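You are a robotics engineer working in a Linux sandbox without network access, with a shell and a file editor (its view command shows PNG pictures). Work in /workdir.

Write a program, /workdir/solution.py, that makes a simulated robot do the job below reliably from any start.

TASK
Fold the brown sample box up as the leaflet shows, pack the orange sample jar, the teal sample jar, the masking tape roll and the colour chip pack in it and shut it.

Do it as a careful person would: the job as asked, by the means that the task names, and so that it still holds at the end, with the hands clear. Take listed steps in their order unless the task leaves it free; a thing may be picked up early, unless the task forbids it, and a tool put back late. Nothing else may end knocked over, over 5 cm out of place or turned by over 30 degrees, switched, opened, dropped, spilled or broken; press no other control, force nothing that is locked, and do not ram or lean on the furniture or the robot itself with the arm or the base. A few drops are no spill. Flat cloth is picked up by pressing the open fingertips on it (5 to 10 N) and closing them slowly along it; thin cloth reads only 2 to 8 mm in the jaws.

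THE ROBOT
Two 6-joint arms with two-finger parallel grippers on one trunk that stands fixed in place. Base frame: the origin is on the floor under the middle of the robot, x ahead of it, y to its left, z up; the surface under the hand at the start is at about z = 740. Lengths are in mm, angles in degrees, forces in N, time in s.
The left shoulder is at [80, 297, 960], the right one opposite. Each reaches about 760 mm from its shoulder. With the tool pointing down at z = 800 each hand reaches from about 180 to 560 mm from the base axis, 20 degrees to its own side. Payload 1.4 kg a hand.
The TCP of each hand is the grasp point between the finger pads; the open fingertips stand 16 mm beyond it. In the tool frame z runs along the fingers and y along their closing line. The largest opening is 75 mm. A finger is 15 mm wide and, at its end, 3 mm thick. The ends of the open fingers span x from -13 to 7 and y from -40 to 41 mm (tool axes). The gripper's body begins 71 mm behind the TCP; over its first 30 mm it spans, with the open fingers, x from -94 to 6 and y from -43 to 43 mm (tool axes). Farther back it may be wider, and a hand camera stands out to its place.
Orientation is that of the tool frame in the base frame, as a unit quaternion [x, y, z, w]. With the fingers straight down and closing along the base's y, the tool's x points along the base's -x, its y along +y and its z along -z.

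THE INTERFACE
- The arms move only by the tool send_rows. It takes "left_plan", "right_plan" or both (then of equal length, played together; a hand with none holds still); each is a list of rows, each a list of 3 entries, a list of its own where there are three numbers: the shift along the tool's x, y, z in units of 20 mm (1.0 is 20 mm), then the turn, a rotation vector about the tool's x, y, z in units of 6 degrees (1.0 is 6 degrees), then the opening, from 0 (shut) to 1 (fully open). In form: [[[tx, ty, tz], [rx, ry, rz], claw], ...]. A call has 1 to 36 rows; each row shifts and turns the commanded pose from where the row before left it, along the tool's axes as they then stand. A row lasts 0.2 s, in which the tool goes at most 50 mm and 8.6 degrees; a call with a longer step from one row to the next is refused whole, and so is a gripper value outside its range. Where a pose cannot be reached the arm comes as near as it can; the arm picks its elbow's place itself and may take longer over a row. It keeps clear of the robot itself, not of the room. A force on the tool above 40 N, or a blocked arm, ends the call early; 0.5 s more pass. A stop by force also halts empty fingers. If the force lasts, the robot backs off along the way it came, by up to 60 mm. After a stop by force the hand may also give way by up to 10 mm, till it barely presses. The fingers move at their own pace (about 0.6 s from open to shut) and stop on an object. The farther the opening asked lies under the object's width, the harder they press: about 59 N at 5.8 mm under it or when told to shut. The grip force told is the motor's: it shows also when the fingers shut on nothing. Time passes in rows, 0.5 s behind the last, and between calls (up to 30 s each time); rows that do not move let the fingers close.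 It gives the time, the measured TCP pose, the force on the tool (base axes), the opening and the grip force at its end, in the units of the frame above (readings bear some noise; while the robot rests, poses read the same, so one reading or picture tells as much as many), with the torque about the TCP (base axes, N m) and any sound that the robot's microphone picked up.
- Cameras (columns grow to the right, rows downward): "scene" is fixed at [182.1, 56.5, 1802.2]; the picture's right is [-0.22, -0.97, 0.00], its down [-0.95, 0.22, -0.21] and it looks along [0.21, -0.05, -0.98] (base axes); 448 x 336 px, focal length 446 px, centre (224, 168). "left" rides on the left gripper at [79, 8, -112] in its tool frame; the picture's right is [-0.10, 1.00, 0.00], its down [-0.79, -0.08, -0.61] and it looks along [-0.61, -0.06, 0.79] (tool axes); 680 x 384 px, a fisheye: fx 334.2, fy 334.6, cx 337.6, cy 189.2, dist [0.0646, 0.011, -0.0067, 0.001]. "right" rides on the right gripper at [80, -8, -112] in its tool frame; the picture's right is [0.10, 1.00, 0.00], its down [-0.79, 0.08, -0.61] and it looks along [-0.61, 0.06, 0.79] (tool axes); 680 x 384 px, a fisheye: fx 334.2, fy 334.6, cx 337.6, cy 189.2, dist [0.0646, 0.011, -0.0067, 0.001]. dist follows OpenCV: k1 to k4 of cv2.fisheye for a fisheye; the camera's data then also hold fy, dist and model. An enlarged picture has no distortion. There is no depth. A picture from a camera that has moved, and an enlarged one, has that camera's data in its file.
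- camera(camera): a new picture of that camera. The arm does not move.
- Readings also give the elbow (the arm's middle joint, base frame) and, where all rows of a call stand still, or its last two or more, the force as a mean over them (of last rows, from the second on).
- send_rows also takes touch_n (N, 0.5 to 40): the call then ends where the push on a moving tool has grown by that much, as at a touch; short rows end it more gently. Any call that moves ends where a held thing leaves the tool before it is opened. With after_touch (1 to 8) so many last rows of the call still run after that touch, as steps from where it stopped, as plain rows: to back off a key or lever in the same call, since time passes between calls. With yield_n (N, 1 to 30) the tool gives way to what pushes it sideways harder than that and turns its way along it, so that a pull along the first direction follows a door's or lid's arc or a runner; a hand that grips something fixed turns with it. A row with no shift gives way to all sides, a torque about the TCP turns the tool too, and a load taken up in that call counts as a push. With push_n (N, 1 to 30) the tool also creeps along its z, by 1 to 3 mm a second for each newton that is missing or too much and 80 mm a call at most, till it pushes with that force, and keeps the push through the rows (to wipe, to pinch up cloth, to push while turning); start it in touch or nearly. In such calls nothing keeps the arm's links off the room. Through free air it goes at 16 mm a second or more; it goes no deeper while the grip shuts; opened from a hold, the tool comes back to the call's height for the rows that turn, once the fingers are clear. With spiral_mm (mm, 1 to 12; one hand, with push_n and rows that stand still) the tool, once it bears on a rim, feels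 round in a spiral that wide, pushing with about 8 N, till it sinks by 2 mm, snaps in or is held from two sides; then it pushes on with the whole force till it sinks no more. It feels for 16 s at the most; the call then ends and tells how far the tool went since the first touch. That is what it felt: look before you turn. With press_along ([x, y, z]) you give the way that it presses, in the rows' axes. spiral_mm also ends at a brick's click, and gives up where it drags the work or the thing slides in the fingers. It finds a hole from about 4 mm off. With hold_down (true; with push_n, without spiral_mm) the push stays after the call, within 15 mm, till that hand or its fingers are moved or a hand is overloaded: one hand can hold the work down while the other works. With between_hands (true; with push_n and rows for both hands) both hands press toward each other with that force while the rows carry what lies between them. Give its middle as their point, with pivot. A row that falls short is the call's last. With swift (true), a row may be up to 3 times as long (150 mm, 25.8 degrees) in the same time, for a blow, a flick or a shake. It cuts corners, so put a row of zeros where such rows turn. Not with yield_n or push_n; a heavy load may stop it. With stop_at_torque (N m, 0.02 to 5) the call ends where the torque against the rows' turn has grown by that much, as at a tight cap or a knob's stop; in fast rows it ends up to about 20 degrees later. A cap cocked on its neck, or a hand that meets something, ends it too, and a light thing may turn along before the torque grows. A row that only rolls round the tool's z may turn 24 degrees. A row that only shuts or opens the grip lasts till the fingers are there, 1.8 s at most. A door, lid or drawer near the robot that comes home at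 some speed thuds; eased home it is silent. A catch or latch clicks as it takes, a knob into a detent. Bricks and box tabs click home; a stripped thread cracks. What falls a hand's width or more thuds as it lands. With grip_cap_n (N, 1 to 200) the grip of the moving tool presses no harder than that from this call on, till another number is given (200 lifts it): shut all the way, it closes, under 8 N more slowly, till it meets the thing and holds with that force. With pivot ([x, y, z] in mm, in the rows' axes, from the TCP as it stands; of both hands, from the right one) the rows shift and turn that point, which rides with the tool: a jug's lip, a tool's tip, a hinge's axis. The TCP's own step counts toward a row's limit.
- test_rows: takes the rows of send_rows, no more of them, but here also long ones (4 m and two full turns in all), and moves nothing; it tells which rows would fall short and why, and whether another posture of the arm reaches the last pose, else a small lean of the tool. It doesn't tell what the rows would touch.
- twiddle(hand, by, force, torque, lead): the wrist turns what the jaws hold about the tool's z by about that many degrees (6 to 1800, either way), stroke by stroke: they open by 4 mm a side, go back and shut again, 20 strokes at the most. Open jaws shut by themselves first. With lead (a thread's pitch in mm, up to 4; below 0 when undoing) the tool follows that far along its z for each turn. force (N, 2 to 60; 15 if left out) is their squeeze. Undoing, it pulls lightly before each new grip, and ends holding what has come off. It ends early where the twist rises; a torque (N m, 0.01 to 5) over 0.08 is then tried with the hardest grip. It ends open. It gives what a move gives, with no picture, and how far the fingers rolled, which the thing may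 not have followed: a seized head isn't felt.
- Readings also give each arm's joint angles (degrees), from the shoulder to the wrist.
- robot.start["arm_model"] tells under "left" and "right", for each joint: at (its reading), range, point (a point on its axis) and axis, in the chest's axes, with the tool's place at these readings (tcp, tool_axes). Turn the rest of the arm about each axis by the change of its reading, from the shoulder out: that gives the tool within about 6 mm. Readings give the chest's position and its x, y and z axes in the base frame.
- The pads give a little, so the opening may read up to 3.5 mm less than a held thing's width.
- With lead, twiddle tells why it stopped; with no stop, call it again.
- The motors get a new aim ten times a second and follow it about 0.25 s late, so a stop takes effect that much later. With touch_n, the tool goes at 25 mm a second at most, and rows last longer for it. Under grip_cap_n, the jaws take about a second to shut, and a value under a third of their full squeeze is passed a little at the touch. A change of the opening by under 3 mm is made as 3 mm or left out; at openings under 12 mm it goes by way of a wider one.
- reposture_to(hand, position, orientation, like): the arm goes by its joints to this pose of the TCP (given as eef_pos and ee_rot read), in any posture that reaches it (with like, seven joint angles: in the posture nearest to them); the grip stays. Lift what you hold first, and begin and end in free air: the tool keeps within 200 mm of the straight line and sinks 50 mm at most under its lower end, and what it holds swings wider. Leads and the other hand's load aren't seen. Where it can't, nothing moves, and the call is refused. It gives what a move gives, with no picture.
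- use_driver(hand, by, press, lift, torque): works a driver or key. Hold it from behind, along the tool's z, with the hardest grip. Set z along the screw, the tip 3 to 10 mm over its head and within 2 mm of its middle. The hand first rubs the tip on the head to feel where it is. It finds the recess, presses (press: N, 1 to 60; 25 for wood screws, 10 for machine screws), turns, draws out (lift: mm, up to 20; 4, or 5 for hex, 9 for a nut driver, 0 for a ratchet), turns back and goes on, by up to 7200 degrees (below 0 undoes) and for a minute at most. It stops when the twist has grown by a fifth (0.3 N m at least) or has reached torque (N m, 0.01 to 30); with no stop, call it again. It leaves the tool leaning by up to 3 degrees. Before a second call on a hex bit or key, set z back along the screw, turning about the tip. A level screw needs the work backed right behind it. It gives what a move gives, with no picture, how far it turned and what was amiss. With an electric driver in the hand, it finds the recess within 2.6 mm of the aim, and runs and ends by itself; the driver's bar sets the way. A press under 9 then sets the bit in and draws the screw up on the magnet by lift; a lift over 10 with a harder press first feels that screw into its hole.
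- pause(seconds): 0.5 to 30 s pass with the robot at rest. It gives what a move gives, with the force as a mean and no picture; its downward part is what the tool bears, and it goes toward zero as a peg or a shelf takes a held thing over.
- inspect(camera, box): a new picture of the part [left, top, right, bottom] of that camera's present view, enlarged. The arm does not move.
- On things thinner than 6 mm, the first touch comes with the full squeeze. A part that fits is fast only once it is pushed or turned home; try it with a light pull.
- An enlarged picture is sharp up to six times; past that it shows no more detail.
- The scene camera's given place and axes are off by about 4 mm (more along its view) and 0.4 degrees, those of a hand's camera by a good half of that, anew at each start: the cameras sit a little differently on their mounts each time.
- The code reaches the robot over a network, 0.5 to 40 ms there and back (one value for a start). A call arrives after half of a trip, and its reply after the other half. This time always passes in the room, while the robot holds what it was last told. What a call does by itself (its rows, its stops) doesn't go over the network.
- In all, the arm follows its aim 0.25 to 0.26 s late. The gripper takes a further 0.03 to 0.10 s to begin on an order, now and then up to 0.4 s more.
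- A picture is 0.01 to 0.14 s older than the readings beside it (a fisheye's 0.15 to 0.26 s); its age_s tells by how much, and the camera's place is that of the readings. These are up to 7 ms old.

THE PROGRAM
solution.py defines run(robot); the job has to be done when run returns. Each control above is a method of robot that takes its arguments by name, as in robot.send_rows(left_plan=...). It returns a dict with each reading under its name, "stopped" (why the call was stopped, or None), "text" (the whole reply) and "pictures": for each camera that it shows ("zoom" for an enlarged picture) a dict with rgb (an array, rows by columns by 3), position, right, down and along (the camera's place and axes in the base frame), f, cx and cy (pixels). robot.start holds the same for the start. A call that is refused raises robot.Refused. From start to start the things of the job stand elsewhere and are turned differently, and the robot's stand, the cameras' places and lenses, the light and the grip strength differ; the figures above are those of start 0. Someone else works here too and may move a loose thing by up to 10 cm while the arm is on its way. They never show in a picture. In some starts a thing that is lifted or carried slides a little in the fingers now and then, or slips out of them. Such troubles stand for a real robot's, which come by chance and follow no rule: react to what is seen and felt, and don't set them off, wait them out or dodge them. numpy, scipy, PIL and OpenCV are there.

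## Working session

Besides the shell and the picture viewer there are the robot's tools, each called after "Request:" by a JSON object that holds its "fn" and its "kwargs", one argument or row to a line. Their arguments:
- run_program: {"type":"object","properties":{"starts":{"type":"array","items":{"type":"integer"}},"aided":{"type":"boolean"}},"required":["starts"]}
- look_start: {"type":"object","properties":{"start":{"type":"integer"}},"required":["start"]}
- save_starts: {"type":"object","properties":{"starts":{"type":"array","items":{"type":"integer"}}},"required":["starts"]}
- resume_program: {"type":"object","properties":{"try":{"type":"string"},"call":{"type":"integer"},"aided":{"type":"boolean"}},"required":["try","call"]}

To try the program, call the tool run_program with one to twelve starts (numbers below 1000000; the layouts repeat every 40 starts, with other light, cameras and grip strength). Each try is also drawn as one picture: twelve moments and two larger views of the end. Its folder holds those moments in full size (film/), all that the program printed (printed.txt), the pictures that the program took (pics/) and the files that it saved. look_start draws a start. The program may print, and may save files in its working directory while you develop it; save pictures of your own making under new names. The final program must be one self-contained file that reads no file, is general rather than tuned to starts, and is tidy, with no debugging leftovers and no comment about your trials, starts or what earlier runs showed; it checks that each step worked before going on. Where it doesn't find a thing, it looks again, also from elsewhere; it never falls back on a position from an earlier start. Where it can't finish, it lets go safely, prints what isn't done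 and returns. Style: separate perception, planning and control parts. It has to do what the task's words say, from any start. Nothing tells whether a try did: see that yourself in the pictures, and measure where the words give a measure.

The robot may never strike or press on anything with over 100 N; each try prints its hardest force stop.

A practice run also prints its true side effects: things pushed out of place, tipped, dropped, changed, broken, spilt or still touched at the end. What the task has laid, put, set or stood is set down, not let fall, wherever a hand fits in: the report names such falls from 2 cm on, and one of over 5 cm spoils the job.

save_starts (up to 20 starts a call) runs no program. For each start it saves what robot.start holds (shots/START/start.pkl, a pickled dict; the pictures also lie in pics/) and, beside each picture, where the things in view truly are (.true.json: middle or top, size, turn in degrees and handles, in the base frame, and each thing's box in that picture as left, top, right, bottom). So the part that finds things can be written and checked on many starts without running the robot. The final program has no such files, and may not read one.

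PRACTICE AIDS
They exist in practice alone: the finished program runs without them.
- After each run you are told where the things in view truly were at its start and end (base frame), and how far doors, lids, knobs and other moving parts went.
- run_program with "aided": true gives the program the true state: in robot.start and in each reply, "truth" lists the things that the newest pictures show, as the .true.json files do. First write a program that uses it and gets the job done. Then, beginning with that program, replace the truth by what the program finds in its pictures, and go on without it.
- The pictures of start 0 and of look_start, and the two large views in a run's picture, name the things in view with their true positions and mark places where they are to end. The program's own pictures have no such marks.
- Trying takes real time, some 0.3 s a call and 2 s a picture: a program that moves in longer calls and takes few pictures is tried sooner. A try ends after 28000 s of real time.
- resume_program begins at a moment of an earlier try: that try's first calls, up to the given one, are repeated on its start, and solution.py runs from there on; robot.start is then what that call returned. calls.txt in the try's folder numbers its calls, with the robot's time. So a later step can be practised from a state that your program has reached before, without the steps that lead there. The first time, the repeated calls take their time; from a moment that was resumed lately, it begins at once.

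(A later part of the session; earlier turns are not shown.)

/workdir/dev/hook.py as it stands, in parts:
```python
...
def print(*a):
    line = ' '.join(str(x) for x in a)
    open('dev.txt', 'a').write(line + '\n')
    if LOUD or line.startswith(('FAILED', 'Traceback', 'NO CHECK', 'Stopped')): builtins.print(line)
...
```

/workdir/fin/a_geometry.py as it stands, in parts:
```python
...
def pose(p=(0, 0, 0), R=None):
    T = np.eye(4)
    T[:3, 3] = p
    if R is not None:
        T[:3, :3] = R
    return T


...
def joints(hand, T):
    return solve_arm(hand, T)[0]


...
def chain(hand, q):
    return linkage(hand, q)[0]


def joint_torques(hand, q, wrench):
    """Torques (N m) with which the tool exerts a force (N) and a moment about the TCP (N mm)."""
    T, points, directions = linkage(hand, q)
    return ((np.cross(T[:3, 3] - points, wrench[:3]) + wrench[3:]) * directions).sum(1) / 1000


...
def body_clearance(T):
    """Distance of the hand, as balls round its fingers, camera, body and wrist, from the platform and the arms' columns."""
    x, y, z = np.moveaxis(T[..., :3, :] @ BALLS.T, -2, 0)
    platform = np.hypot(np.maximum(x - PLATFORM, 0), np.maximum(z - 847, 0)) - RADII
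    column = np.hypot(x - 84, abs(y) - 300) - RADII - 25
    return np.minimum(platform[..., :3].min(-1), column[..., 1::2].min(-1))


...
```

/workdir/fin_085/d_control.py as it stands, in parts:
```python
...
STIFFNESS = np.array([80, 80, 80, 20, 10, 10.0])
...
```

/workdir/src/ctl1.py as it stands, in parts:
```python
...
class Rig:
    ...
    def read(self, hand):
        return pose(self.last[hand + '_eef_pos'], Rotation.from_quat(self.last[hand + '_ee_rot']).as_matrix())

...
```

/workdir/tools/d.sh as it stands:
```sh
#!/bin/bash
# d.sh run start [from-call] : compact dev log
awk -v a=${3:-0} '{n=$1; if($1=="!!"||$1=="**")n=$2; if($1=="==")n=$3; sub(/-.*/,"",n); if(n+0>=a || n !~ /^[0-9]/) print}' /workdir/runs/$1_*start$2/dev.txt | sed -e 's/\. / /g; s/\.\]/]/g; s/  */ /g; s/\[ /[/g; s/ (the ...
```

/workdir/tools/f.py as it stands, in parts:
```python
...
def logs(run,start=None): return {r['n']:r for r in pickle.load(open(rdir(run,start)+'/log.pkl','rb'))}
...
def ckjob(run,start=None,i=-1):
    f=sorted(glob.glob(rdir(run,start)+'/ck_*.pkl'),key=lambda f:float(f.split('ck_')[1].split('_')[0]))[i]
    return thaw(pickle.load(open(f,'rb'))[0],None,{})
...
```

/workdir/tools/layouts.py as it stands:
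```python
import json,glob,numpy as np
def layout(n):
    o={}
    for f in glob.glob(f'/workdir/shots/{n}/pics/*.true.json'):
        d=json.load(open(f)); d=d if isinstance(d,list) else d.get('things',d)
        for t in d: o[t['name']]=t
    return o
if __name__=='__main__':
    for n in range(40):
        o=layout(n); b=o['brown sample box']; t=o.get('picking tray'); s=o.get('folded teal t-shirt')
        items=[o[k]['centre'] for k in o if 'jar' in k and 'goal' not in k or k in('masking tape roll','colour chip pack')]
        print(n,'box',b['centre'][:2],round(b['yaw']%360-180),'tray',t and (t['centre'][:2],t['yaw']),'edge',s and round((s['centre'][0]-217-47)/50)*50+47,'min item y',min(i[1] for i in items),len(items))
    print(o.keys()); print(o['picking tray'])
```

```bash
cd /workdir; cat fin/b_model.py
```

```text
# ---------------------------------------------------------------- model of the box
# The blank's frame: u across it, v toward the front wall, z = 0 in the middle of the card.
# Parts on the side of negative u, toward the robot, are called near.

CARD = 3.0


def mirrored(half):
    return half + [(-u, v) for u, v in half[::-1]]


def build_panels():
    """name -> (parent, point on the crease, crease axis, outline)."""
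    panels = {
        'base': (None, None, None, mirrored([(91.5, -86.6), (91.5, 86.6)])),
        'front': ('base', (0, 86.6), X, mirrored([(91.5, 86.6), (93.3, 93), (93.3, 139.6)])),
        'top': ('front', (0, 139.6), X, mirrored([(89.3, 139.6), (89.0, 146.4)])),
        'inner': ('top', (0, 146.4), X, mirrored([(89.0, 146.4), (86.2, 198.2)])),
        'back': ('base', (0, -86.6), -X, mirrored([(91.8, -139.3), (91.8, -86.6)])),
        'lid': ('back', (0, -139.3), -X, mirrored([(88, -302.5), (88, -139.3)])),
        'flap': ('lid', (0, -302.5), -X, mirrored([(70.8, -348.2), (82.5, -302.5)])),
    }
    side = [(91.5, -84), (145, -84), (145, 84), (91.5, 84)]
    wing = [(87.1, -296.3), (132.2, -279.3), (132.2, -197), (124, -179.7), (114.8, -164.3), (105.8, -154.5),
            (96.7, -148.3), (87.1, -146.7)]
    ear = [(95.2, 83.3), (143.3, 83.3), (143.3, 123.5), (133.4, 143.6), (95.2, 143.6)]
    for name, s in (('far', 1), ('near', -1)):
        panels[name] = ('base', (91.5 * s, 0), -s * Y, [(s * u, v) for u, v in side][::s])
        panels[name + ' wing'] = ('lid', (87.1 * s, 0), -s * Y, [(s * u, v) for u, v in wing][::s])
        for end, t in (('front', 1), ('back', -1)):
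            panels[f'{name} {end} ear'] = (name, (0, 83.3 * t), t * X, [(s * u, t * v) for u, v in ear][::s * t])
    return panels


def panel_planes(outline):
    """Outward normals and offsets of the planes that bound a panel."""
    corners = np.c_[outline, np.zeros(len(outline))]
    normals = unit(np.cross(np.roll(corners, -1, 0) - corners, Z))
    return np.r_[normals, [Z, -Z]], np.r_[(normals * corners).sum(1), CARD / 2, CARD / 2]


PANELS = build_panels()
HINGES = list(PANELS)[1:]
EARS = ('near front ear', 'far front ear', 'near back ear', 'far back ear')
PLANES = {name: panel_planes(panel[3]) for name, panel in PANELS.items()}


def lineage(name):
    """A panel and all that carry it."""
    return [name] + lineage(PANELS[name][0]) if name else []


def branch(name):
    """A panel and all that it carries."""
    return [other for other in PANELS if name in lineage(other)]


def rest_angle(held):
    """Where a crease springs back to after it was held at an angle."""
    return 0.68 * (held - 16)


def box_pose(x, y, turn):
    return pose([x, y, TABLE + CARD / 2], rot(Z, turn))


class Box:
    """Where the blank lies and how far each crease is folded. The inner wall's angle includes that of the narrow top.

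    `swings` lists other angles that creases may have sprung to unseen; the hands keep clear of those too.
    """

    def __init__(self, B, angles=(), swings=()):
        self.B, self.angles, self.swings = B, {**dict.fromkeys(HINGES, 0.0), **dict(angles)}, swings

    def changed(self, B=None, swings=None, **angles):
        return Box(self.B if B is None else B, {**self.angles, **angles}, self.swings if swings is None else swings)

    @property
    def place(self):
        return self.B[0, 3], self.B[1, 3], bearing(*self.B[:2, 0])

    def at(self, u, v, z=0.0):
        return apply(self.B, [u, v, z])

    def poses(self):
        poses, top = {'base': self.B}, max(0, 0.49 * (self.angles['inner'] - 20))
        angles = {**self.angles, 'top': top, 'inner': self.angles['inner'] - top}
        for name in HINGES:
            parent, point, axis, _ = PANELS[name]
            poses[name] = poses[parent] @ about(np.array([*point, 0.0]), axis, angles[name])
        return poses

    def crease(self, name, along=0.0):
        parent, point, axis, _ = PANELS[name]
        P = self.poses()[parent]
        return apply(P, np.array([*point, 0.0]) + along * np.abs(axis)), P[:3, :3] @ axis

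    def carried(self, name, T, **angles):
        """Where a pose that rides on a panel goes when creases turn to new angles."""
        return self.changed(**angles).poses()[name] @ inv(self.poses()[name]) @ T

    def corners(self):
        return np.concatenate([apply(P, np.c_[PANELS[name][3], np.zeros(len(PANELS[name][3]))])
                               for name, P in self.poses().items()])

    def flap_tip(self):
        """The free edge of the tuck flap in the box's frame."""
        return apply(inv(self.B) @ self.poses()['flap'], [0, PANELS['flap'][3][0][1], 0])

    def is_shut(self):
        _, v, z = self.flap_tip()
        return v < 81 and z < 13

    def clearance(self, points, skip=()):
        """About how far the nearest of some points is from the card."""
        nearest = min((self.changed(swings=(), **swing).clearance(points, skip) for swing in self.swings), default=np.inf)
        for name, P in self.poses().items():
            if name not in skip:
                normals, offsets = PLANES[name]
                nearest = min(nearest, (apply(inv(P), points) @ normals.T - offsets).max(-1).min())
        return nearest


class Thing:
    """A thing to be packed: its size, its spot in the box, the paints of its top, and its pose once it has been seen."""

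    def __init__(self, name, length, width, height, spot, pattern):
        self.name, self.length, self.width, self.height = name, length, width, height
        self.spot, self.pattern, self.T = spot, pattern, None

    @property
    def round(self):
        return self.length == self.width

    def placed(self, T):
        other = copy.copy(self)
        other.T = T
        return other

    def clearance(self, points):
        a, b, z = np.moveaxis(apply(inv(self.T), points), -1, 0)
        aside = np.hypot(a, b) - self.width / 2 if self.round else np.maximum(abs(a) - self.length / 2, abs(b) - self.width / 2)
        return np.maximum(aside, z - self.height).min()

    def lies_in(self, box):
        """Whether it lies in the box, out of the way of the wings and the tuck flap."""
        T = inv(box.B) @ self.T
        half = self.width / 2 if self.round else abs(T[:2, :2]) @ [self.length / 2, self.width / 2]
        return bool(np.all(T[:2, 3] - half > [-84, -82]) and np.all(T[:2, 3] + half < [84, 68]))


def things_to_pack():
    """A pattern lists paints with their weights and the rings (radii) or bars (middle, length, width) that they fill."""
    orange = [('orange', 1, (-1, 18.5)), ('orange', -1, (21, 27)), ('teal', -0.6, (21, 27))]
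    teal = [('teal', 1, (-1, 18.5)), ('teal', -1, (21, 27)), ('teal', -0.6, (27, 35))]
    roll = [('cream', 1, (15, 25)), ('cream', -0.6, (-1, 11)), ('cream', -0.4, (29, 34))]
    bars = [part for paint, middle in (('teal', -23), ('yellow', -13), ('pink', -3))
            for part in ((paint, 0.36, (middle, 7, 25)), (paint, -0.6, (17, 28, 34)), (paint, -0.3, (-32, 4, 34)))]
    return [Thing('orange sample jar', 39, 39, 30, (10, -44), orange),
            Thing('teal sample jar', 39, 39, 30, (-48, -44), teal),
            Thing('masking tape roll', 53, 53, 19, (40, 26), roll),
            Thing('colour chip pack', 64, 36, 18, (-38, 24), bars)]
```

```bash
cd /workdir; for r in 081 082 083 084; do echo "=== $r"; sed -n '/^def EXTRA/,/^STOP/p' runs/${r}_start2/solution.py | head -30; cut -c1-190 runs/${r}_start2/dev.txt | grep -v '!!.*held thing' | head -40; done
```

```text
=== 081
def EXTRA(job):
    job.observe('right', *EARS[:2], front=(0, 68), inner=(0, 136))
    job.make_room(lambda box: [plan_pin(box), plan_roll_over(box)])
    job.park('right'); job.observe('left'); job.park('left'); job.act(plan_pin)
    def carry_out(plan):
        cut = Section(plan.box, 'front', -57, -1, 20); job.cutbox = plan.box
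        for i, m in enumerate(plan.moves):
            if i in (2, 3):
                for s in m.steps: job.rig.perform('left', Move(s, stride=m.stride, turn=m.turn)); st(job, cut, i)
            else: job.rig.perform('left', m); st(job, cut, i)
        job.box = job.box.changed(**plan.outcome); return plan
    job.carry_out = carry_out
    job.act(plan_roll_over); del job.carry_out
    job.release('right', park=False); st(job, Section(job.cutbox, 'front', -57, -1, 20), 'free')
    job.rig.call('pause', seconds=0.5); checkpoint(job, 3)
STOP='none'
359  see 0.91  [ 411. -173.   18.] err [-5. -6.  0.] front 50/51 inner 23/21 nfe 86/86 ffe 86/86
360-373 carry [ 420. -170.    0.] room 31 cost 0 al 0.88/133 [2.1 2.9 0.1 0.3] 
376  see 0.93  [ 420. -171.   -1.] err [-5. -5. -1.] near 85/85 far 89/87
380  see 0.95  [ 419. -170.    0.] err [-6. -4.  0.] 
381-390 pin room 41 cost 0 al 0.88/196 [ 2.8 -0.7 -0.5 -1. ] 
395 0 a-91.5 z115.7 r-44.0 w56.0 g0.1 F n-1 k-3 z2 | front 50.7 top 1.4 in 19.6 sides 85.0 87.3 ears 85.8 86.3 [ 425. -166.    0.] 741.0
398 1 a-73.7 z68.2 r-45.2 w56.0 g0.0 F n-2 k-2 z2 | front 50.7 top 1.4 in 19.6 sides 85.0 87.3 ears 85.8 86.3 [ 425. -166.    0.] 741.0
400 2 a-43.8 z70.4 r-45.9 w56.0 g0.1 F n-3 k-2 z2 | front 56.2 top 1.4 in 19.6 sides 85.0 87.3 ears 85.8 86.3 [ 425. -166.    0.] 741.0
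402 2 a-2.3 z77.0 r-46.5 w56.0 g0.0 F n-4 k-2 z2 | front 87.1 top 1.5 in 19.6 sides 84.6 87.0 ears 89.2 89.3 [ 425. -166.    0.] 741.0
404 2 a37.3 z82.0 r-46.8 w56.0 g0.1 F n-6 k-2 z5 | front 90.9 top 22.5 in 39.3 sides 84.5 86.6 ears 96.4 102.8 [ 425. -166.    0.] 741.0
406 3 a37.1 z65.0 r-32.1 w42.3 g0.5 F n-8 k-3 z6 | front 91.0 top 39.5 in 45.2 sides 84.4 86.6 ears 98.6 107.2 [ 425. -167.    0.] 741.0
410 3 a29.7 z54.3 r-17.5 w28.6 g3.7 F n-9 k-3 z9 | front 90.8 top 54.3 in 52.9 sides 84.4 86.8 ears 95.4 100.7 [ 425. -167.    0.] 741.0
412 3 a25.4 z46.9 r-2.5 w22.7 g4.9 F n-8 k-4 z9 | front 90.6 top 50.4 in 81.6 sides 85.1 87.4 ears 93.2 95.4 [ 425. -167.    0.] 741.0
414 4 a16.9 z45.2 r-1.4 w15.1 g13.7 F n0 k-1 z12 | front 90.5 top 47.3 in 104.1 sides 86.0 87.5 ears 91.7 92.2 [ 425. -167.    0.] 741.0
417 5 a11.9 z43.2 r-0.9 w9.8 g9.1 F n-1 k-1 z13 | front 90.5 top 49.6 in 120.6 sides 87.4 87.5 ears 90.0 90.0 [ 425. -167.    0.] 741.0
390-417 roll_over room 13 cost 0 al 0.90/133 [-0.2  1.3 -1.5 -0.9] 
421 free a12.5 z42.0 r-1.1 w10.1 g6.8 F n-2 k0 z11 | front 90.5 top 50.1 in 120.6 sides 87.6 87.6 ears 90.0 90.0 [ 425. -168.    0.] 741.0
== CK 422 t 852 next fold_front real 846
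=== 082
def EXTRA(job):
    box = job.cutbox; cut = Section(box, 'front', -57, -1, 20); at = functools.partial(astride, box, 33)
    for m in (Move(at(15, 22, 0, 18, 0, 8), lead=0), Move(at(15, 20, 0, 18, 0, 12), lead=0), Move(at(11.5, 22, 0, 13, 0, 3), lead=0), Move(at(8, 22, 0, 9.2, 0, 5), lead=0, wait=1)):
        job.rig.perform('left', m); st(job, cut)
    arm = job.arms['right']; L = job.arms['left']; out = []
    for u, yaw, roll, pitch, force in itertools.product((50, 70, 84), (90, 120, 150, -90, 0), (0, 15, 30), (0, 15), (0, 30)):
        ridge = box.at(u, 81, 56)
        T = tip_pose(ridge, box.B[:3, :3] @ rot(X, roll) @ rot(Y, -pitch) @ rot(Z, yaw) @ DOWN)
        if arm.room(T) < 0: continue
        A = arm.command(joints('right', T), Step(T, 0, -force * Z, ridge).wrench)
        way = [pose(-120 * Y + 60 * Z) @ arm.aim, pose(-150 * Y + 60 * Z) @ A, A]; rows = []; last = arm.aim
        for P in way:
            D = inv(last) @ P; last = P; rows.append([(D[:3, 3] / 20).tolist(), (rotvec(D[:3, :3]) / 6).tolist(), 0])
        text = job.rig.robot.test_rows(right_plan=rows)['text']; CALLS[0] += 1
        out.append((u, yaw, roll, pitch, force, A, L.aim, L.read, text, arm.room(T)))
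    pickle.dump(out, open('probe.pkl', 'wb'))
    job.rig.call('pause', seconds=0.5); checkpoint(job, 3)
STOP='none'
424  a15.3 z15.0 r-0.8 w18.5 g4.0 F n-1 k-2 z4 | front 90.0 top 46.5 in 119.8 sides 87.5 87.6 ears 89.6 89.6 [ 422. -163.    0.] 741.0
426  a11.7 z4.4 r-0.7 w17.1 g2.5 F n-1 k2 z8 | front 90.4 top 48.6 in 121.6 sides 87.5 87.6 ears 89.9 89.9 [ 418. -162.   -1.] 742.0
428  a8.2 z6.2 r-0.4 w13.2 g5.8 F n-1 k1 z0 | front 90.5 top 52.7 in 121.8 sides 87.6 87.7 ears 89.9 89.9 [ 417. -163.   -2.] 742.0
433  a2.7 z5.4 r0.2 w9.2 g7.1 F n-2 k-2 z1 | front 90.5 top 59.8 in 119.6 sides 87.8 87.9 ears 90.0 90.0 [ 415. -162.   -1.] 742.0
== CK 598 t 862 next fold_front real 131
=== 083
def EXTRA(job):
    box = job.cutbox; cut = Section(box, 'front', -57, -1, 20)
    job.box = job.box.changed(pose([-10, 6, 0]) @ box.B)
    def carry_out(plan):
        for i, m in enumerate(plan.moves + plan.later):
            job.rig.perform('right', m); st(job, cut, 'R%d' % i); r = job.arms['right']
            print('    right tip', apply(inv(plan.box.B) @ r.at, TIP * Z), r.force, 'apart %.0f' % hands_apart(r.at, job.arms['left'].at), 'clicks', job.rig.clicks)
        return plan
    job.carry_out = carry_out
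    job.act(plan_lock); del job.carry_out
    print('min apart', min(hands_apart(x['arms']['right']['at'], x['arms']['left']['at']) for x in LOG))
    job.release('left'); peek('left off'); job.release('right', park=False); peek('right off')
    job.rig.call('pause', seconds=0.5); checkpoint(job, 3)
STOP='none'
   !! 600 right hand out of reach, approached as far as the arm can: row 7 (row 7: the arm would meet the other arm; short by 13.0 mm and 5.0 degrees)
598-603 lock room 25 cost 2 None STOPPED
min apart 17.815898459420993
609 peek left off near 86 nfe 86 front 52 inner 106 far 88 ffe 90 TOP 34 [ 391. -143.   -2.]
610 peek right off near 86 nfe 86 front 52 inner 106 far 88 ffe 90 TOP 34 [ 391. -143.   -2.]
== CK 611 t 880 next fold_front real 58
=== 084
def EXTRA(job):
    box = job.cutbox; cut = Section(box, 'front', -57, -1, 20)
    job.box = job.box.changed(pose([-10, 6, 0]) @ box.B)
    def carry_out(plan):
        for i, m in enumerate(plan.moves + plan.later[:1]):
            job.rig.perform('right', m); st(job, cut, 'R%d' % i); r = job.arms['right']
            print('    right tip', apply(inv(plan.box.B) @ r.at, TIP * Z), r.force, 'apart %.0f' % hands_apart(r.at, job.arms['left'].at), 'clicks', job.rig.clicks)
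        return plan
    job.carry_out = carry_out
    job.act(plan_lock); del job.carry_out
    print('min apart', min(hands_apart(x['arms']['right']['at'], x['arms']['left']['at']) for x in LOG))
    job.release('left'); peek('left off'); job.release('right', park=False); peek('right off')
    job.rig.call('pause', seconds=0.5); checkpoint(job, 3)
STOP='none'
604 R0 a1.9 z5.8 r0.5 w9.2 g7.1 F n-3 k-1 z-0 | front 90.5 top 60.1 in 119.4 sides 87.9 87.9 ears 90.0 90.0 [ 415. -162.   -1.] 742.0
    right tip [ 82.7 -45.1  99. ] [-6.   0.1  0.1] apart 87 clicks 0
606 R1 a1.8 z5.8 r0.5 w9.2 g7.1 F n-2 k-2 z0 | front 90.5 top 60.2 in 119.3 sides 87.9 87.9 ears 90.0 90.0 [ 415. -162.   -1.] 742.0
    right tip [71.6 81.9 89.4] [-6.  -1.1  0.7] apart 11 clicks 0
611 R2 a1.9 z5.9 r0.5 w9.2 g7.2 F n-2 k-2 z1 | front 90.5 top 60.2 in 119.3 sides 87.9 88.0 ears 90.0 90.0 [ 415. -162.   -1.] 742.0
    right tip [74.7 80.7 58.9] [-5.4 -0.4  0.7] apart 7 clicks 0
613 R3 a1.9 z5.8 r0.5 w9.2 g7.6 F n-2 k-1 z-1 | front 90.5 top 60.4 in 119.1 sides 88.0 88.0 ears 90.0 90.0 [ 414. -162.   -1.] 742.0
    right tip [74.7 77.2 53.3] [ 0.5  0.8 13.7] apart 7 clicks 0
615 R4 a1.8 z5.8 r0.5 w9.2 g7.1 F n-1 k0 z-1 | front 90.4 top 60.9 in 118.6 sides 88.0 88.0 ears 90.0 90.0 [ 414. -162.   -1.] 742.0
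    right tip [73.  76.5 50.5] [-0.7 -0.3 22.5] apart 6 clicks 0
617 R5 a1.8 z5.8 r0.5 w9.2 g7.6 F n-1 k-1 z-1 | front 90.3 top 64.6 in 115.2 sides 88.1 88.1 ears 89.8 89.9 [ 414. -162.   -1.] 742.0
    right tip [70.5 75.3 46.3] [-2.  -0.9 26.7] apart 4 clicks 0
619 R6 a1.8 z5.6 r0.5 w9.2 g7.4 F n-3 k1 z-2 | front 90.3 top 69.0 in 111.0 sides 88.2 88.3 ears 89.8 89.9 [ 414. -161.   -1.] 742.0
    right tip [68.3 74.8 41.9] [ 1.6 -1.6 31.6] apart 3 clicks 0
598-619 lock room 11 cost 1 al 0.91/119 [ 4.6 -3.9  2.2 -1.2] 
min apart 2.6347041865205085
   !! 621 heard: click, click
625 peek left off near 90 nfe 90 front 90 inner 180 far 90 ffe 90 TOP 94 [ 415. -161.   -1.]
629 peek right off near 90 nfe 90 front 90 inner 179 far 90 ffe 90 TOP 93 [ 417. -160.   -2.]
== CK 630 t 895 next fold_front real 61
```

```bash
cd /workdir; grep -n "def plan_roll_over" -A16 runs/081_start2/solution.py; for s in 0 5 26 33; do echo "=== $s"; W=150 tools/d.sh 085 $s | grep -v heldleft | grep -v ' see 0\.[6-9].*near' | awk '/next fold_front/{p=1} p{print} /next fold_wings/{if(p)exit}' | head -48; done
```

```text
1434:def plan_roll_over(box):
1435-    """The outer finger stands the front wall up while the inner one rolls its top and the inner wall over the ears.
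1436-
1437-    The hand ends holding the doubled wall lightly. Its later moves shift the tabs across their slots.
1438-    """
1439-    for pitch in (33, 28):
1440-        at = functools.partial(astride, box, pitch)
1441-        squeeze = lambda width: [Move(at(11.5, 22, 0, 13, 0, 3), lead=0), Move(at(8, 22, 0, width, 0, 5), lead=0, wait=1)]
1442-        yield Plan('left', box, [
1443-            Move(at(-90, 120, -45, 56)), Move(at(-75, 68, -45, 56), settle=2),
1444-            Move(at(-45, 68, -45, 56, 1), at(-5, 72, -45, 56, 2), at(35, 72, -45, 56, 3), stride=10),
1445-            Move(at(34, 53, -30, 42, 3, 2), at(27, 40, -15, 30, 2, 2), at(20, 28, 0, 22, 1, 1), stride=8, turn=4),
1446-            *squeeze(9.2)], branch('front') + ['base', 'near', *EARS[:2]], 33 - pitch, DOUBLED,
1447-            later=squeeze(8.7) + squeeze(9.6) + squeeze(8))
1448-
1449-
1450-def plan_lock(box):
=== 0
== CK 372 t 800 next fold_front real 947
377 see 0.92 [384 -178 -1] err [5 -1 1] 
378-384 pin room 44 cost 0 al 0.77/200 [-5.4 1.5 -2.5 -0.1] 
384-395 raise_front room 47 cost 0 al 0.83/93 [-2.4 0.9 -3.8 0.7] 
402 see 0.79 [380 -178 -2] err [2 2 0] front 51/51 inner 22/23 nfe 85/86 ffe 87/86
402-412 carry [410 -170 0] room 26 cost 0 al 0.72/136 [-1 1.5 -1.6 -0.3] 
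419 see 0.81 [410 -174 1] err [3 -2 1] 
420-426 pin room 42 cost 1 al 0.68/204 [-0.7 3.9 -2.1 1.2] 
426-441 roll_over room 14 cost 0 al 0.86/117 [-1.8 0.6 -2.3 -0.5] 
444-453 lock room 17 cost 0 al 0.73/133 [0.3 -6.5 0 -0.7] 
 !! 471 heard: click, click
 !! 477 left REACH: row 1 (row 1: the arm would meet the other arm; short by 4.0 mm and 0.0 degrees)
 !! 480 left REACH: row 1 (row 1: the arm would meet the other arm; short by 24.0 mm and 1.0 degrees)
490 see 0.83 [417 -180 -2] err [1 -1 0] front 90/90 inner 180/180? nfe 90/90? ffe 90/90?
== CK 491 t 1023 next fold_wings real 1252
=== 5
== CK 398 t 819 next fold_front real 826
403 see 0.95 [447 -184 -10] err [-14 -8 -1] 
404-413 pin room 44 cost 0 al 0.93/198 [-1 2.2 -1.5 -0.6] 
413-425 raise_front room 43 cost 0 al 0.94/97 [-1 1.8 -6.3 -0.1] 
432 see 0.93 [446 -184 -10] err [-14 -4 -1] front 50/51 inner 22/22 nfe 84/84 ffe 88/87
432-444 carry [450 -180 0] room 49 cost 0 al 0.92/136 [-1 2 -0.3 0.1] 
451 see 0.95 [450 -186 1] err [-14 -8 -0] 
452-460 pin room 39 cost 0 al 0.88/200 [-0 2 -1.2 -0.9] 
460-478 roll_over room 34 cost 0 al 0.78/118 [-1.9 -0.5 -3.5 -0.9] 
481-492 lock room 13 cost 0 al 0.97/115 [1.7 -5.2 2 -1.6] 
 !! 496 heard: click, click
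 !! 500 left REACH: row 5 (row 5: the arm would meet the other arm; short by 12.0 mm and 0.0 degrees)
 !! 503 left REACH: row 1 (row 1: the arm would meet the other arm; short by 21.0 mm and 0.0 degrees)
 !! 506 left REACH: row 1 (row 1: the arm would meet the other arm; short by 21.0 mm and 0.0 degrees)
506 RAISED the left hand is caught
 !! 509 left REACH: row 1 (row 1: the arm would meet the other arm; short by 21.0 mm and 1.0 degrees)
 !! 512 left REACH: row 1 (row 1: the arm would meet the other arm; short by 21.0 mm and 0.0 degrees)
 !! 515 left REACH: row 1 (row 1: the arm would meet the other arm; short by 21.0 mm and 0.0 degrees)
515 RAISED the left hand is caught
527-537 lock room 11 cost 0 al 0.97/113 [-0.1 1.4 -1.1 0.1] 
544 see 0.98 [460 -187 -3] err [-13 -3 -1] front 89/90 inner 100/179? nfe 91/90? ffe 90/90?
547 see+ 0.97 [457 -192 -3] err [-16 -8 -1] front 48/90 inner 26/179 nfe 93/90 ffe 94/90
551 see 0.78 [459 -192 -2] err [-14 -8 -0] 
552-559 pin room 39 cost 0 al 0.64/213 [0 1.7 -2.4 -0.8] 
559-572 roll_over room 41 cost 0 al 0.60/107 [-4.1 1.1 -2.1 -0.5] 
575-584 lock room 12 cost 0 al 0.97/115 [-0.7 1.2 -0.4 -1 ] 
 !! 592 left REACH: row 4 (row 4: the arm would meet the other arm; short by 8.0 mm and 0.0 degrees)
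 !! 595 left REACH: row 1 (row 1: the arm would meet the other arm; short by 21.0 mm and 0.0 degrees)
 !! 598 left REACH: row 1 (row 1: the arm would meet the other arm; short by 21.0 mm and 0.0 degrees)
598 RAISED the left hand is caught
FAILED in fold_front the left hand is caught
 !! 601 left REACH: row 1 (row 1: the arm would meet the other arm; short by 23.0 mm and 1.0 degrees)
 !! 604 left REACH: row 1 (row 1: the arm would meet the other arm; short by 20.0 mm and 0.0 degrees)
 !! 607 left REACH: row 1 (row 1: the arm would meet the other arm; short by 22.0 mm and 0.0 degrees)
607 RAISED the left hand is caught
=== 26
== CK 335 t 708 next fold_front real 734
340 see 0.91 [366 -330 5] err [-4 -12 -1] 
341-348 pin room 39 cost 0 al 0.89/177 [-11 5.2 -0.9 1.1] 
348-357 raise_front room 24 cost 0 al 0.93/100 [-2.9 1.4 -2.5 0.3] 
364 see 0.95 [352 -328 6] err [-17 -7 -0] front 25/23 inner 15/21? nfe 86/88 ffe 86/87
367 see+ 0.89 [355 -330 6] err [-14 -9 -0] front 24/23 inner 6/21? nfe 90/88 ffe 86/87
370 see++ 0.90 [354 -327 6] err [-15 -6 0] front 24/23 inner 18/21 nfe 87/88 ffe 87/87
374 see 0.88 [359 -336 4] err [-10 -15 -2] 
375-381 pin room 36 cost 0 al 0.91/183 [-5.6 7.2 -1 1.6] 
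381-393 raise_front room 22 cost 0 al 0.88/158 [0.5 4.3 -1.9 -0.4] 
400 see 0.93 [351 -331 6] err [-18 -6 -0] front 25/24 inner 16/21? nfe 87/88 ffe 86/87
403 see+ 0.95 [354 -331 6] err [-15 -6 -0] front 24/24 inner 20/21 nfe 87/88 ffe 85/87
407 see 0.83 [356 -340 4] err [-13 -15 -2] 
408-415 pin room 34 cost 0 al 0.90/192 [-2.7 7.5 -1.2 1.7] 
415-427 raise_front room 21 cost 0 al 0.86/173 [3 4.4 -1.6 -0.1] 
434 see 0.95 [350 -335 6] err [-18 -7 -0] front 26/24 inner 20/21? nfe 87/88 ffe 86/87
437 see+ 0.94 [353 -334 6] err [-15 -6 -0] front 25/24 inner 19/21 nfe 87/88 ffe 85/87
441 see 0.92 [364 -340 4] err [-4 -12 -2] 
442-449 pin room 38 cost 0 al 0.91/177 [-12.3 4.3 -1.2 1.1] 
449-459 raise_front room 23 cost 0 al 0.86/165 [-4.7 0.7 -2.7 -0.5] 
466 see 0.95 [349 -338 6] err [-18 -7 -0] front 26/25 inner 20/21? nfe 86/88 ffe 86/87
469 see+ 0.97 [352 -338 6] err [-15 -7 -0] front 25/25 inner 19/21 nfe 87/88 ffe 85/87
473 see 0.91 [363 -343 4] err [-4 -12 -2] 
474-482 pin room 38 cost 0 al 0.91/177 [-12.1 4.9 -1 1.2] 
482-494 raise_front room 23 cost 0 al 0.83/166 [-4.4 1.3 -2.2 -0 ] 
501 see 0.92 [348 -341 6] err [-18 -7 -0] front 26/25 inner 20/21? nfe 86/88 ffe 86/86
504 see+ 0.95 [351 -340 6] err [-15 -6 -0] front 26/25 inner 19/21 nfe 86/88 ffe 85/86
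508 see 0.92 [361 -347 4] err [-5 -13 -2] 
509-515 pin room 36 cost 0 al 0.91/179 [-10.7 4.6 -1 1.2] 
515-526 raise_front room 22 cost 0 al 0.85/166 [-1.2 1.9 -2.1 0.1] 
533 see 0.94 [348 -344 6] err [-17 -6 -0] front 26/25 inner 20/21? nfe 86/88 ffe 86/86
536 see+ 0.96 [350 -344 6] err [-15 -6 -0] front 25/25 inner 20/21 nfe 86/88 ffe 85/86
540 see 0.91 [360 -351 4] err [-5 -13 -2] 
541-550 pin room 36 cost 0 al 0.89/174 [-10.7 5.3 -0.8 1.3] 
550-562 raise_front room 22 cost 0 al 0.84/165 [-3 1 -2 -0.1] 
569 see 0.92 [347 -347 6] err [-17 -6 -0] front 26/26 inner 20/21? nfe 87/88 ffe 86/86
572 see+ 0.97 [350 -346 6] err [-14 -5 -0] front 27/26 inner 19/21 nfe 87/88 ffe 84/86
572 RAISED the front wall did not lock
576-590 carry [370 -300 -15] room 25 cost 0 al 0.87/123 [0.9 3.2 -1 0.2] 
597 see 0.91 [381 -306 -16] err [-4 -13 -2] 
598-606 pin room 34 cost 0 al 0.89/172 [-12.4 1.5 -1.1 1.5] 
606-618 raise_front room 32 cost 2 al 0.87/171 [-1.8 -3.1 -4.1 -0.4] 
625 see 0.93 [370 -302 -15] err [-14 -6 -1] front 50/51 inner 24/23 nfe 85/88 ffe 88/87
629 see 0.93 [381 -308 -16] err [-3 -12 -2] 
630-639 pin room 34 cost 0 al 0.86/167 [-14.1 0.5 -0.9 1.4] 
639-655 roll_over room 6 cost 0 al 0.87/122 [-4.9 -2.2 -3.5 -0.3] 
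658-668 lock room 15 cost 0 al 0.98/110 [-8.6 -7.8 0.8 0.2] 
 !! 677 heard: click, click
=== 33
== CK 301 t 650 next fold_front real 712
306 see 0.93 [385 -160 10] err [2 3 1] 
307-315 pin room 42 cost 0 al 0.91/211 [-4.9 2.1 -1.8 0 ] 
315-325 raise_front room 22 cost 0 al 0.83/97 [-4.2 1.9 -2.4 0.2] 
332 see 0.95 [382 -159 10] err [-1 8 1] front 51/50 inner 22/22 nfe 86/86 ffe 93/86
332-344 carry [440 -160 0] room 22 cost 0 al 0.88/140 [-0.1 0.1 -0.3 -0.4] 
351 see 0.87 [443 -165 -0] err [1 3 2] 
352-359 pin room 39 cost 0 al 0.89/217 [-3.4 1.8 -1.2 -0.5] 
359-375 roll_over room 32 cost 0 al 0.80/122 [-1.7 -0.7 -2.8 -0.7] 
378-389 lock room 12 cost 0 al 0.92/132 [2.8 -9.6 -0.3 -1.4] 
418 see 0.97 [448 -175 -2] err [-0 7 1] front 89/90 inner 179/179? nfe 89/90? ffe 90/90?
418-428 carry [440 -160 0] room 42 cost 0 al 0.96/135 [1 -0.8 -0.4 -0.4] 
 !! 442 heard: click, click
431-442 lock room 12 cost 0 al 0.96/121 [-1.2 1 -0.9 -0.1] 
449 see 0.93 [446 -160 -2] err [-2 6 1] front 88/90 inner 104/179? nfe 92/90? ffe 90/90?
452 see+ 0.95 [447 -159 -2] err [-1 7 1] front 57/90? inner 10/179? nfe 88/90? ffe 95/90
455 see++ 0.93 [449 -160 -2] err [1 6 1] front 89/90 inner 182/179? nfe 85/90 ffe 90/90?
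== CK 456 t 947 next fold_wings real 1036
```

```bash
cd /workdir; sed -n 75,195p fin/a_geometry.py; W=170 tools/d.sh 085 33 456 | grep -v heldleft | grep -v ' see 0\.[6-9].*near ' | awk '/next raise_lid/{exit} {print}' | cut -c1-150 | head -70
```

```text
def apply(T, points):
    return np.asarray(points, float) @ T[:3, :3].T + T[:3, 3]


def moved(points, shifts):
    """The same points under each of several poses."""
    return points @ shifts[:, :3, :3].swapaxes(1, 2) + shifts[:, None, :3, 3]


def about(point, axis, degrees):
    R = rot(axis, degrees)
    return pose(point - R @ point, R)


def axes(z, x):
    """Tool orientation whose fingers point along z and whose camera side faces x."""
    z = unit(z)
    x = unit(np.asarray(x, float) - np.dot(x, z) * z)
    return np.column_stack([x, np.cross(z, x), z])


DOWN = axes(-Z, -X)


def tip_pose(tip, R, y=0.0):
    """Tool pose that puts a fingertip, y along the closing line from the middle, at a point."""
    return pose(np.asarray(tip, float) - R @ np.array([0, y, TIP]), R)


def blend(A, B, s):
    R = A[:3, :3] @ cv2.Rodrigues(np.radians(s * rotvec(A[:3, :3].T @ B[:3, :3])))[0]
    return pose((1 - s) * A[:3, 3] + s * B[:3, 3], R)


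def gap(A, B):
    return np.linalg.norm(A[:3, 3] - B[:3, 3]), np.linalg.norm(rotvec(A[:3, :3].T @ B[:3, :3]))


def solve_arm(hand, T):
    """Elbow-up joint angles for tool poses, and the length by which the arm could still stretch."""
    s = SIDE[hand]
    x, y, z, p = (np.moveaxis(T[..., :3, column], -1, 0) for column in range(4))
    w = p - 166.3 * z - 44 * x
    ahead, aside, up = w[0] - 60, w[1] - 300 * s, w[2] - 960
    yaw = np.arctan2(aside, ahead)
    radial = lambda v: np.cos(yaw) * v[0] + np.sin(yaw) * v[1]
    pitch = np.arctan2(radial(z), z[2]) % (2 * np.pi)
    swing = np.arccos(np.clip(s * (np.sin(yaw) * z[0] - np.cos(yaw) * z[1]), -1, 1))
    square = lambda v: np.cos(pitch) * radial(v) - np.sin(pitch) * v[2]
    roll = s * np.arctan2(square(y), square(x))
    r, h = np.hypot(ahead, aside) - 20 - 74 * np.sin(pitch), up - 74 * np.cos(pitch)
    a, b, crank = 264.0, np.hypot(60, 245), np.arctan2(60, 245)
    d = np.hypot(r, h)
    bend = np.arccos(np.clip((d * d - a * a - b * b) / (2 * a * b), -1, 1))
    shoulder = np.arctan2(r, h) - np.arctan2(b * np.sin(bend), a + b * np.cos(bend))
    elbow = bend + crank
    return np.degrees(np.stack([-s * yaw, shoulder, elbow, pitch - shoulder - elbow, swing, roll], -1)), a + b - d


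def joints(hand, T):
    return solve_arm(hand, T)[0]


def linkage(hand, q):
    """Tool pose for six joint angles, with a point on each joint's axis and that axis."""
    s = SIDE[hand]
    rest = np.array([[60, 300 * s, 960], [80, 300 * s, 960], [80, 300 * s, 1224], [20, 300 * s, 1469],
                     [20, 300 * s, 1543], [20, 300 * s, 1543]], float)
    T, points, directions = np.eye(4), [], []
    for point, axis, angle in zip(rest, (-s * Z, Y, Y, Y, -s * X, Y), q):
        points.append(apply(T, point))
        directions.append(T[:3, :3] @ axis)
        T = T @ about(point, axis, angle)
    return T @ pose([64, 133.7 * s, 1543], axes(-s * Y, X)), np.array(points), np.array(directions)


def chain(hand, q):
    return linkage(hand, q)[0]


def joint_torques(hand, q, wrench):
    """Torques (N m) with which the tool exerts a force (N) and a moment about the TCP (N mm)."""
    T, points, directions = linkage(hand, q)
    return ((np.cross(T[:3, 3] - points, wrench[:3]) + wrench[3:]) * directions).sum(1) / 1000


BALLS = np.array([[-15, 0, -13, 1], [87, 0, -121, 1], [-41, 0, -68, 1], [-44, 0, -166, 1.0]])
RADII = np.array([53, 27, 79, 36])


def body_clearance(T):
    """Distance of the hand, as balls round its fingers, camera, body and wrist, from the platform and the arms' columns."""
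    x, y, z = np.moveaxis(T[..., :3, :] @ BALLS.T, -2, 0)
    platform = np.hypot(np.maximum(x - PLATFORM, 0), np.maximum(z - 847, 0)) - RADII
    column = np.hypot(x - 84, abs(y) - 300) - RADII - 25
    return np.minimum(platform[..., :3].min(-1), column[..., 1::2].min(-1))


def room(hand, T, offset=0):
    """How far tool poses lie inside what the arm can do; negative where it cannot take them."""
    q, stretch = solve_arm(hand, T)
    free = np.minimum(q - offset - LIMITS[:, 0], LIMITS[:, 1] - q + offset).min(-1)
    return np.minimum(np.minimum(stretch, free), (body_clearance(T) - 8) / 2)


def hand_shape():
    """Points on one finger, with y from its pad, and on the hand's body and camera."""
    finger = [(x, y, TIP - s) for s in range(8, 81, 8) for y in (0, min(3 + 0.3 * s, 24))
              for x in np.linspace(np.interp(s, (0, 20, 40, 54, 64, 70), (-6, -23, -40, -58, -78, -98)), 7, 3 + s // 10)]
    block = lambda *spans: list(itertools.product(*(np.linspace(a, b, int((b - a) / 18) + 2) for a, b in spans)))
    body = block((-96, 6), (-43, 43), (-88, -66)) + block((-73, -15), (-29, 29), (-200, -100))
    return np.array(finger), np.array(body + block((72, 100), (-20, 20), (-138, -107)))


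FINGER, BODY = hand_shape()


def hand_points(T, width):
    finger = FINGER + [0, width / 2, 0]
    return apply(T, np.r_[finger, finger * [1, -1, 1], BODY])
table edge 195.0 right -525.0 tray [443.2 232.7] [183.4 216.6] [448.0, 223.0, 747.0]
== CK 456 t 947 next fold_wings real 1036
456-468 carry [450 -160 -15] room 39 cost 0 al 0.96/134 [-0.6 0.5 -0.6 0 ] 
471-485 crease far wing room 31 cost 0 al 0.97/110 [-3 -2.5 -1.5 0.6] 
488 see 0.98 [455 -165 -15] err [-0 6 1] fw 0/0
491 see+ 0.97 [455 -163 -15] err [-0 8 1] fw -0/0
491-503 crease far wing room 30 cost 0 al 0.97/105 [-0.3 -4.4 -1.2 -0 ] 
506 see 0.97 [453 -166 -14] err [-0 5 2] fw 3/3
509 see+ 0.97 [453 -164 -14] err [-0 7 2] fw 3/3
509-520 crease far wing room 30 cost 0 al 0.95/109 [-0.3 -4.9 -1.5 -0.1] 
523 see 0.97 [452 -167 -14] err [0 5 1] fw 10/10
523-535 crease far wing room 30 cost 0 al 0.97/109 [-1.2 -2.4 -1.5 0.1] 
538 see 0.97 [456 -168 -14] err [-0 5 1] fw 31/30
541 see+ 0.98 [456 -166 -14] err [-0 7 1] fw 30/30
541-560 stand far wing 149 room 13 cost 0 al 0.98/87 [-1.4 -0.8 -1.6 0 ] 
564 see 0.97 [455 -166 -15] err [-2 7 1] fw 89/88
== CK 565 t 1153 next fold_wings real 1265
565-577 crease near wing room 14 cost 0 al 0.96/71 [0.5 -1.5 -1.4 -0.2] 
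580 see 0.97 [457 -166 -15] err [-1 7 1] nw 1/0
583 see+ 0.96 [455 -169 -15] err [-3 4 1] nw -1/0
583-595 crease near wing room 14 cost 0 al 0.97/71 [-0.4 1.9 -1.5 -0 ] 
598 see 0.96 [460 -166 -14] err [1 7 1] nw 4/4
601 see+ 0.97 [458 -169 -14] err [-1 4 1] nw 3/4
601-613 crease near wing room 13 cost 0 al 0.97/70 [-0.9 1 -1.4 -0.2] 
616 see 0.97 [460 -166 -14] err [1 7 1] nw 27/27
616-628 carry [440 -160 -20] room 39 cost 0 al 0.89/131 [-0.9 1.9 -0.6 0.1] 
631-649 stand near wing 149 room 13 cost 6 al 0.95/120 [-1.2 -1.3 -2 0.1] 
653 see 0.95 [435 -158 -20] err [-1 6 1] nw 76/78
 !! 662 right REACH: row 5 (row 5: the arm would meet the robot's body; short by 5.0 mm and 1.0 degrees)
653-665 overfold near wing 149 room 12 cost 0 al 0.97/114 [0.6 -1.6 -2.5 -0.4] STOPPED
669 see 0.97 [433 -158 -21] err [0 8 1] nw 75/78
 !! 678 right REACH: row 5 (row 5: the arm would meet the robot's body; short by 9.0 mm and 2.0 degrees)
669-681 overfold near wing 149 room 13 cost 0 al 0.97/113 [0.4 -3.3 -2.4 -0.5] STOPPED
685 see 0.95 [431 -158 -21] err [-1 8 1] nw 75/78
 !! 693 right REACH: row 4 (row 4: the arm would meet the robot's body; short by 6.0 mm and 1.0 degrees)
685-696 overfold near wing 149 room 13 cost 0 al 0.97/114 [0.7 -3.3 -2.5 -0.5] STOPPED
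700 see 0.97 [431 -159 -21] err [-0 8 1] nw 75/78
 !! 709 right REACH: row 4 (row 4: the arm would meet the robot's body; short by 8.0 mm and 2.0 degrees)
700-712 overfold near wing 149 room 13 cost 0 al 0.97/114 [0.4 -3 -2.4 -0.5] STOPPED
716 see 0.97 [430 -159 -21] err [-1 8 1] nw 75/78
 !! 725 right REACH: row 4 (row 4: the arm would meet the robot's body; short by 8.0 mm and 2.0 degrees)
716-728 overfold near wing 149 room 13 cost 0 al 0.97/114 [0.3 -2.7 -2.6 -0.5] STOPPED
732 see 0.98 [430 -160 -21] err [-0 7 1] nw 75/78
732 RAISED the near wing panel would not stay up
 !! 744 right REACH: row 4 (row 4: the arm would meet the robot's body; short by 7.0 mm and 2.0 degrees)
736-747 overfold near wing 149 room 13 cost 0 al 0.97/113 [-1.1 0.6 -3 -0.1] STOPPED
751 see 0.96 [429 -160 -21] err [-1 8 1] nw 75/78
 !! 760 right REACH: row 4 (row 4: the arm would meet the robot's body; short by 9.0 mm and 2.0 degrees)
751-763 overfold near wing 149 room 14 cost 0 al 0.98/114 [0.7 -3.1 -2.8 -0.5] STOPPED
767 see 0.97 [428 -161 -21] err [-1 7 1] nw 75/78
 !! 776 right REACH: row 4 (row 4: the arm would meet the robot's body; short by 11.0 mm and 2.0 degrees)
767-779 overfold near wing 149 room 13 cost 0 al 0.98/114 [0.6 -3.6 -2.7 -0.6] STOPPED
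783 see 0.97 [428 -161 -21] err [-0 7 2] nw 75/78
 !! 791 right REACH: row 4 (row 4: the arm would meet the robot's body; short by 10.0 mm and 2.0 degrees)
783-794 overfold near wing 149 room 13 cost 0 al 0.97/114 [-0.7 -1.4 -3 -0.3] STOPPED
798 see 0.97 [428 -161 -21] err [-0 8 1] nw 75/78
 !! 806 right REACH: row 3 (row 3: the arm would meet the robot's body; short by 4.0 mm and 1.0 degrees)
798-809 overfold near wing 149 room 13 cost 0 al 0.97/114 [0.1 -3.3 -2.9 -0.5] STOPPED
813 see 0.97 [427 -162 -21] err [0 7 2] nw 75/78
813-826 overfold near wing 149 room 13 cost 0 al 0.95/112 [0.1 -4.3 -2 -0.1] 
829 see 0.97 [427 -164 -21] err [-0 5 2] nw 92/94
== CK 830 t 1615 next fold_wings real 1717
== CK 831 t 1616 next fold_flap real 1718
831-845 crease flap room 12 cost 0 al 0.94/184 [-3.5 -1.2 -3.7 0.2] 
848 see 0.99 [425 -165 -22] err [-4 2 1] flap 22/21
848-864 stand flap 100 room 11 cost 0 al 0.94/199 [-1.3 1.8 -4.7 0.3] 
867 see 0.94 [432 -166 -22] err [-2 3 1] flap 58/58
== CK 868 t 1681 next fold_flap real 1791
```

```bash
cd /workdir; cat tools/f.py; cat tools/ed.py; sed -n 1,74p fin/a_geometry.py | sed -n 14,74p
```

```text
import pickle,sys,glob,json,time
for _f in sorted(glob.glob('/workdir/fin/*.py')): exec(open(_f).read())
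np.set_printoptions(precision=1,suppress=True,linewidth=200)
_s=open('/workdir/tools/v.py').read(); exec(_s[_s.index('def load'):])
_s=open('/workdir/tools/layouts.py').read(); exec(_s[:_s.index('if __name__')])
_h=open('/workdir/dev/hook.py').read(); exec(_h[_h.index('def freeze'):_h.index('def checkpoint')])
def rdir(run,start): return glob.glob(f'/workdir/runs/{run}_*{start}')[0] if start is not None else glob.glob(f'/workdir/runs/{run}_*')[0]
def logs(run,start=None): return {r['n']:r for r in pickle.load(open(rdir(run,start)+'/log.pkl','rb'))}
def fits(run,start=None):
    out=[]; view=None
    for f in pickle.load(open(rdir(run,start)+'/fits.pkl','rb')):
        view=thaw(f['view'],None,{}) or view
        out.append(dict(f,view=view,args=thaw(f['args'],None,{}),fit=thaw(f['fit'],None,{})))
    return out
def ckjob(run,start=None,i=-1):
    f=sorted(glob.glob(rdir(run,start)+'/ck_*.pkl'),key=lambda f:float(f.split('ck_')[1].split('_')[0]))[i]
    return thaw(pickle.load(open(f,'rb'))[0],None,{})
def trace(run,start,a,b,name,hand='right',along=0):
    L=logs(run,start); box=[f for f in fits(run,start) if f['n']<=a][-1]['fit'].box; box=box.changed(box_pose(*box.place))
    cut=Section(box,name,along,1)
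    for n in range(a+1,b+1):
        r=L[n]; x=r['arms'][hand]; o=''
        if x['force'] is None: continue
        for T in (x['at'],x['goal']):
            inner=np.sign(T[:3,1]@cut.n); t=apply(T,[0,inner*x['width']/2,16])-cut.spot(0)
            o+=' a%6.1f z%6.1f k%5.1f roll%6.1f yaw%5.1f |'%(t@cut.n,t[2],t@cut.k,bearing(-T[2,2],-T[:3,2]@cut.n),np.degrees(np.arcsin(T[:3,1]@cut.k)))
        F=np.array(x['force']); g=re.search(hand+r'_finger_force: ([\d.]+)',r['text'])[1]
        print(n,r['control'][:5],o,'w%5.1f g%5s'%(x['width'],g),'F n%4.0f k%4.0f z%4.0f'%(F@cut.n,F@cut.k,F[2]),'STOP'*('stopped in' in r['text']))
def edit(p,*pairs):
    s=open(p).read()
    for a,b in pairs:
        assert s.count(a)==1,(p,s.count(a),a[:70])
        s=s.replace(a,b)
    open(p,'w').write(s)
def between(p,a,b):
    s=open(p).read(); i=s.index(a); return s[i:s.index(b,i)]
A,B,C,D,E,F=['/workdir/fin/'+n+'.py' for n in ('a_geometry','b_model','c_vision','d_control','e_planning','f_job')]; H='/workdir/dev/hook.py'
from scipy import ndimage
from scipy.optimize import least_squares
from scipy.spatial.transform import Rotation


class Failure(Exception):
    """A step of the job could not be done."""


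# ---------------------------------------------------------------- geometry

X, Y, Z = np.eye(3)
TABLE = 740.0
PLATFORM = 152.0
OPEN = 75.0
TIP = 16.0
SIDE = {'left': 1, 'right': -1}
LIMITS = np.array([[-148, 173], [-88, 118], [2, 175], [-88, 88], [2, 178], [-118, 118]], float)


def unit(v):
    v = np.asarray(v, float)
    return v / np.maximum(np.linalg.norm(v, axis=-1, keepdims=True), 1e-9)


def sin(degrees):
    return np.sin(np.radians(degrees))


def cos(degrees):
    return np.cos(np.radians(degrees))


def bearing(x, y):
    return np.degrees(np.arctan2(y, x))


def rot(axis, degrees):
    return cv2.Rodrigues(unit(axis) * np.radians(degrees))[0]


def rotvec(R):
    return np.degrees(Rotation.from_matrix(R).as_rotvec())


def pose(p=(0, 0, 0), R=None):
    T = np.eye(4)
    T[:3, 3] = p
    if R is not None:
        T[:3, :3] = R
    return T


def nudge(x):
    """Pose from three shifts and a rotation vector."""
    return pose(x[:3], cv2.Rodrigues(np.radians(np.array(x[3:6], float)))[0])


def inv(T):
    return pose(-T[:3, :3].T @ T[:3, 3], T[:3, :3].T)
```

```bash
cd /workdir; cat > tmp/t1.py <<'E'
exec(open('tools/f.py').read())
L=logs('085',33); job=ckjob('085',33,-3); off=job.arms['right'].calibration.offset; print(off)
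for n in list(range(656,665))+list(range(816,826)):
    r=L[n]; x=r['arms']['right']
    print(n,r['control'][:5],'goal %.0f aim %.0f read %.0f'%(body_clearance(x['goal']),body_clearance(x['aim']),body_clearance(x['read'])), x['wrench'][:3], 'pred %.0f'%body_clearance(chain('right',joints('right',x['goal'])-off+np.degrees(joint_torques('right',joints('right',x['goal']),x['wrench'])/STIFFNESS))), 'old %.0f'%body_clearance(pose(2.5*x['wrench'][:3])@x['goal']), x['aim'][:3,3]-x['goal'][:3,3], 'meet' in r['text'])
E
python3 tmp/t1.py
```

```text
[ 1.2  0.  -0.1  0.2  0.8  0.2]
656 camer goal 50 aim 44 read 46 [0. 0. 0.] pred 48 old 50 [-3.8  0.4 -5.2] False
657 send_ goal 48 aim 44 read 46 [0. 0. 0.] pred 46 old 48 [-2.4  1.2 -2.4] False
658 send_ goal 43 aim 42 read 40 [0. 0. 0.] pred 42 old 43 [-3.7  0.3 45. ] False
659 send_ goal 43 aim 38 read 40 [0. 0. 0.] pred 42 old 43 [-5.   1.4 -4.5] False
660 send_ goal 43 aim 42 read 41 [0. 0. 0.] pred 42 old 43 [ 1.3 -2.6  2. ] False
661 send_ goal 43 aim 44 read 41 [0. 0. 0.] pred 42 old 43 [ 1.7 -4.4 -2. ] False
662 send_ goal 43 aim 44 read 38 [ -0.  -0. -24.] pred 7 old 43 [ 3.5 -4.8  2.2] True
663 send_ goal 40 aim 38 read 38 [0. 0. 0.] pred 38 old 40 [-0.5 -2.3  0.4] False
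664 send_ goal 40 aim 38 read 38 [0. 0. 0.] pred 38 old 40 [-0.5 -2.3  0.4] False
816 camer goal 66 aim 61 read 62 [0. 0. 0.] pred 65 old 66 [-5.4 -0.7 -7. ] False
817 send_ goal 64 aim 61 read 62 [0. 0. 0.] pred 63 old 64 [-3.5  3.2 -4.5] False
818 send_ goal 60 aim 58 read 58 [0. 0. 0.] pred 59 old 60 [-5.5 -0.6 43.1] False
819 send_ goal 60 aim 54 read 59 [0. 0. 0.] pred 59 old 60 [-6.9 -0.  -6.4] False
820 send_ goal 60 aim 62 read 57 [ -0.  -0. -24.] pred 31 old 60 [ 3.7 -5.2  4.8] False
821 send_ goal 89 aim 31 read 91 [  4.5  -1.8 -24. ] pred 115 old 101 [-47.6  26.8 -33.9] False
822 send_ goal 114 aim 114 read 113 [  8.4  -3.3 -24. ] pred 168 old 135 [  4.1   8.8 -26.9] False
823 send_ goal 112 aim 166 read 113 [  8.4  -3.3 -28. ] pred 176 old 133 [ 57.2 -17.1 -56.5] False
824 send_ goal 112 aim 177 read 114 [  8.4  -3.3 -28. ] pred 173 old 133 [ 72.9 -19.5 -48.1] False
825 pause goal 112 aim 175 read 114 [  8.4  -3.3 -28. ] pred 173 old 133 [ 72.4 -18.5 -44.9] False
```

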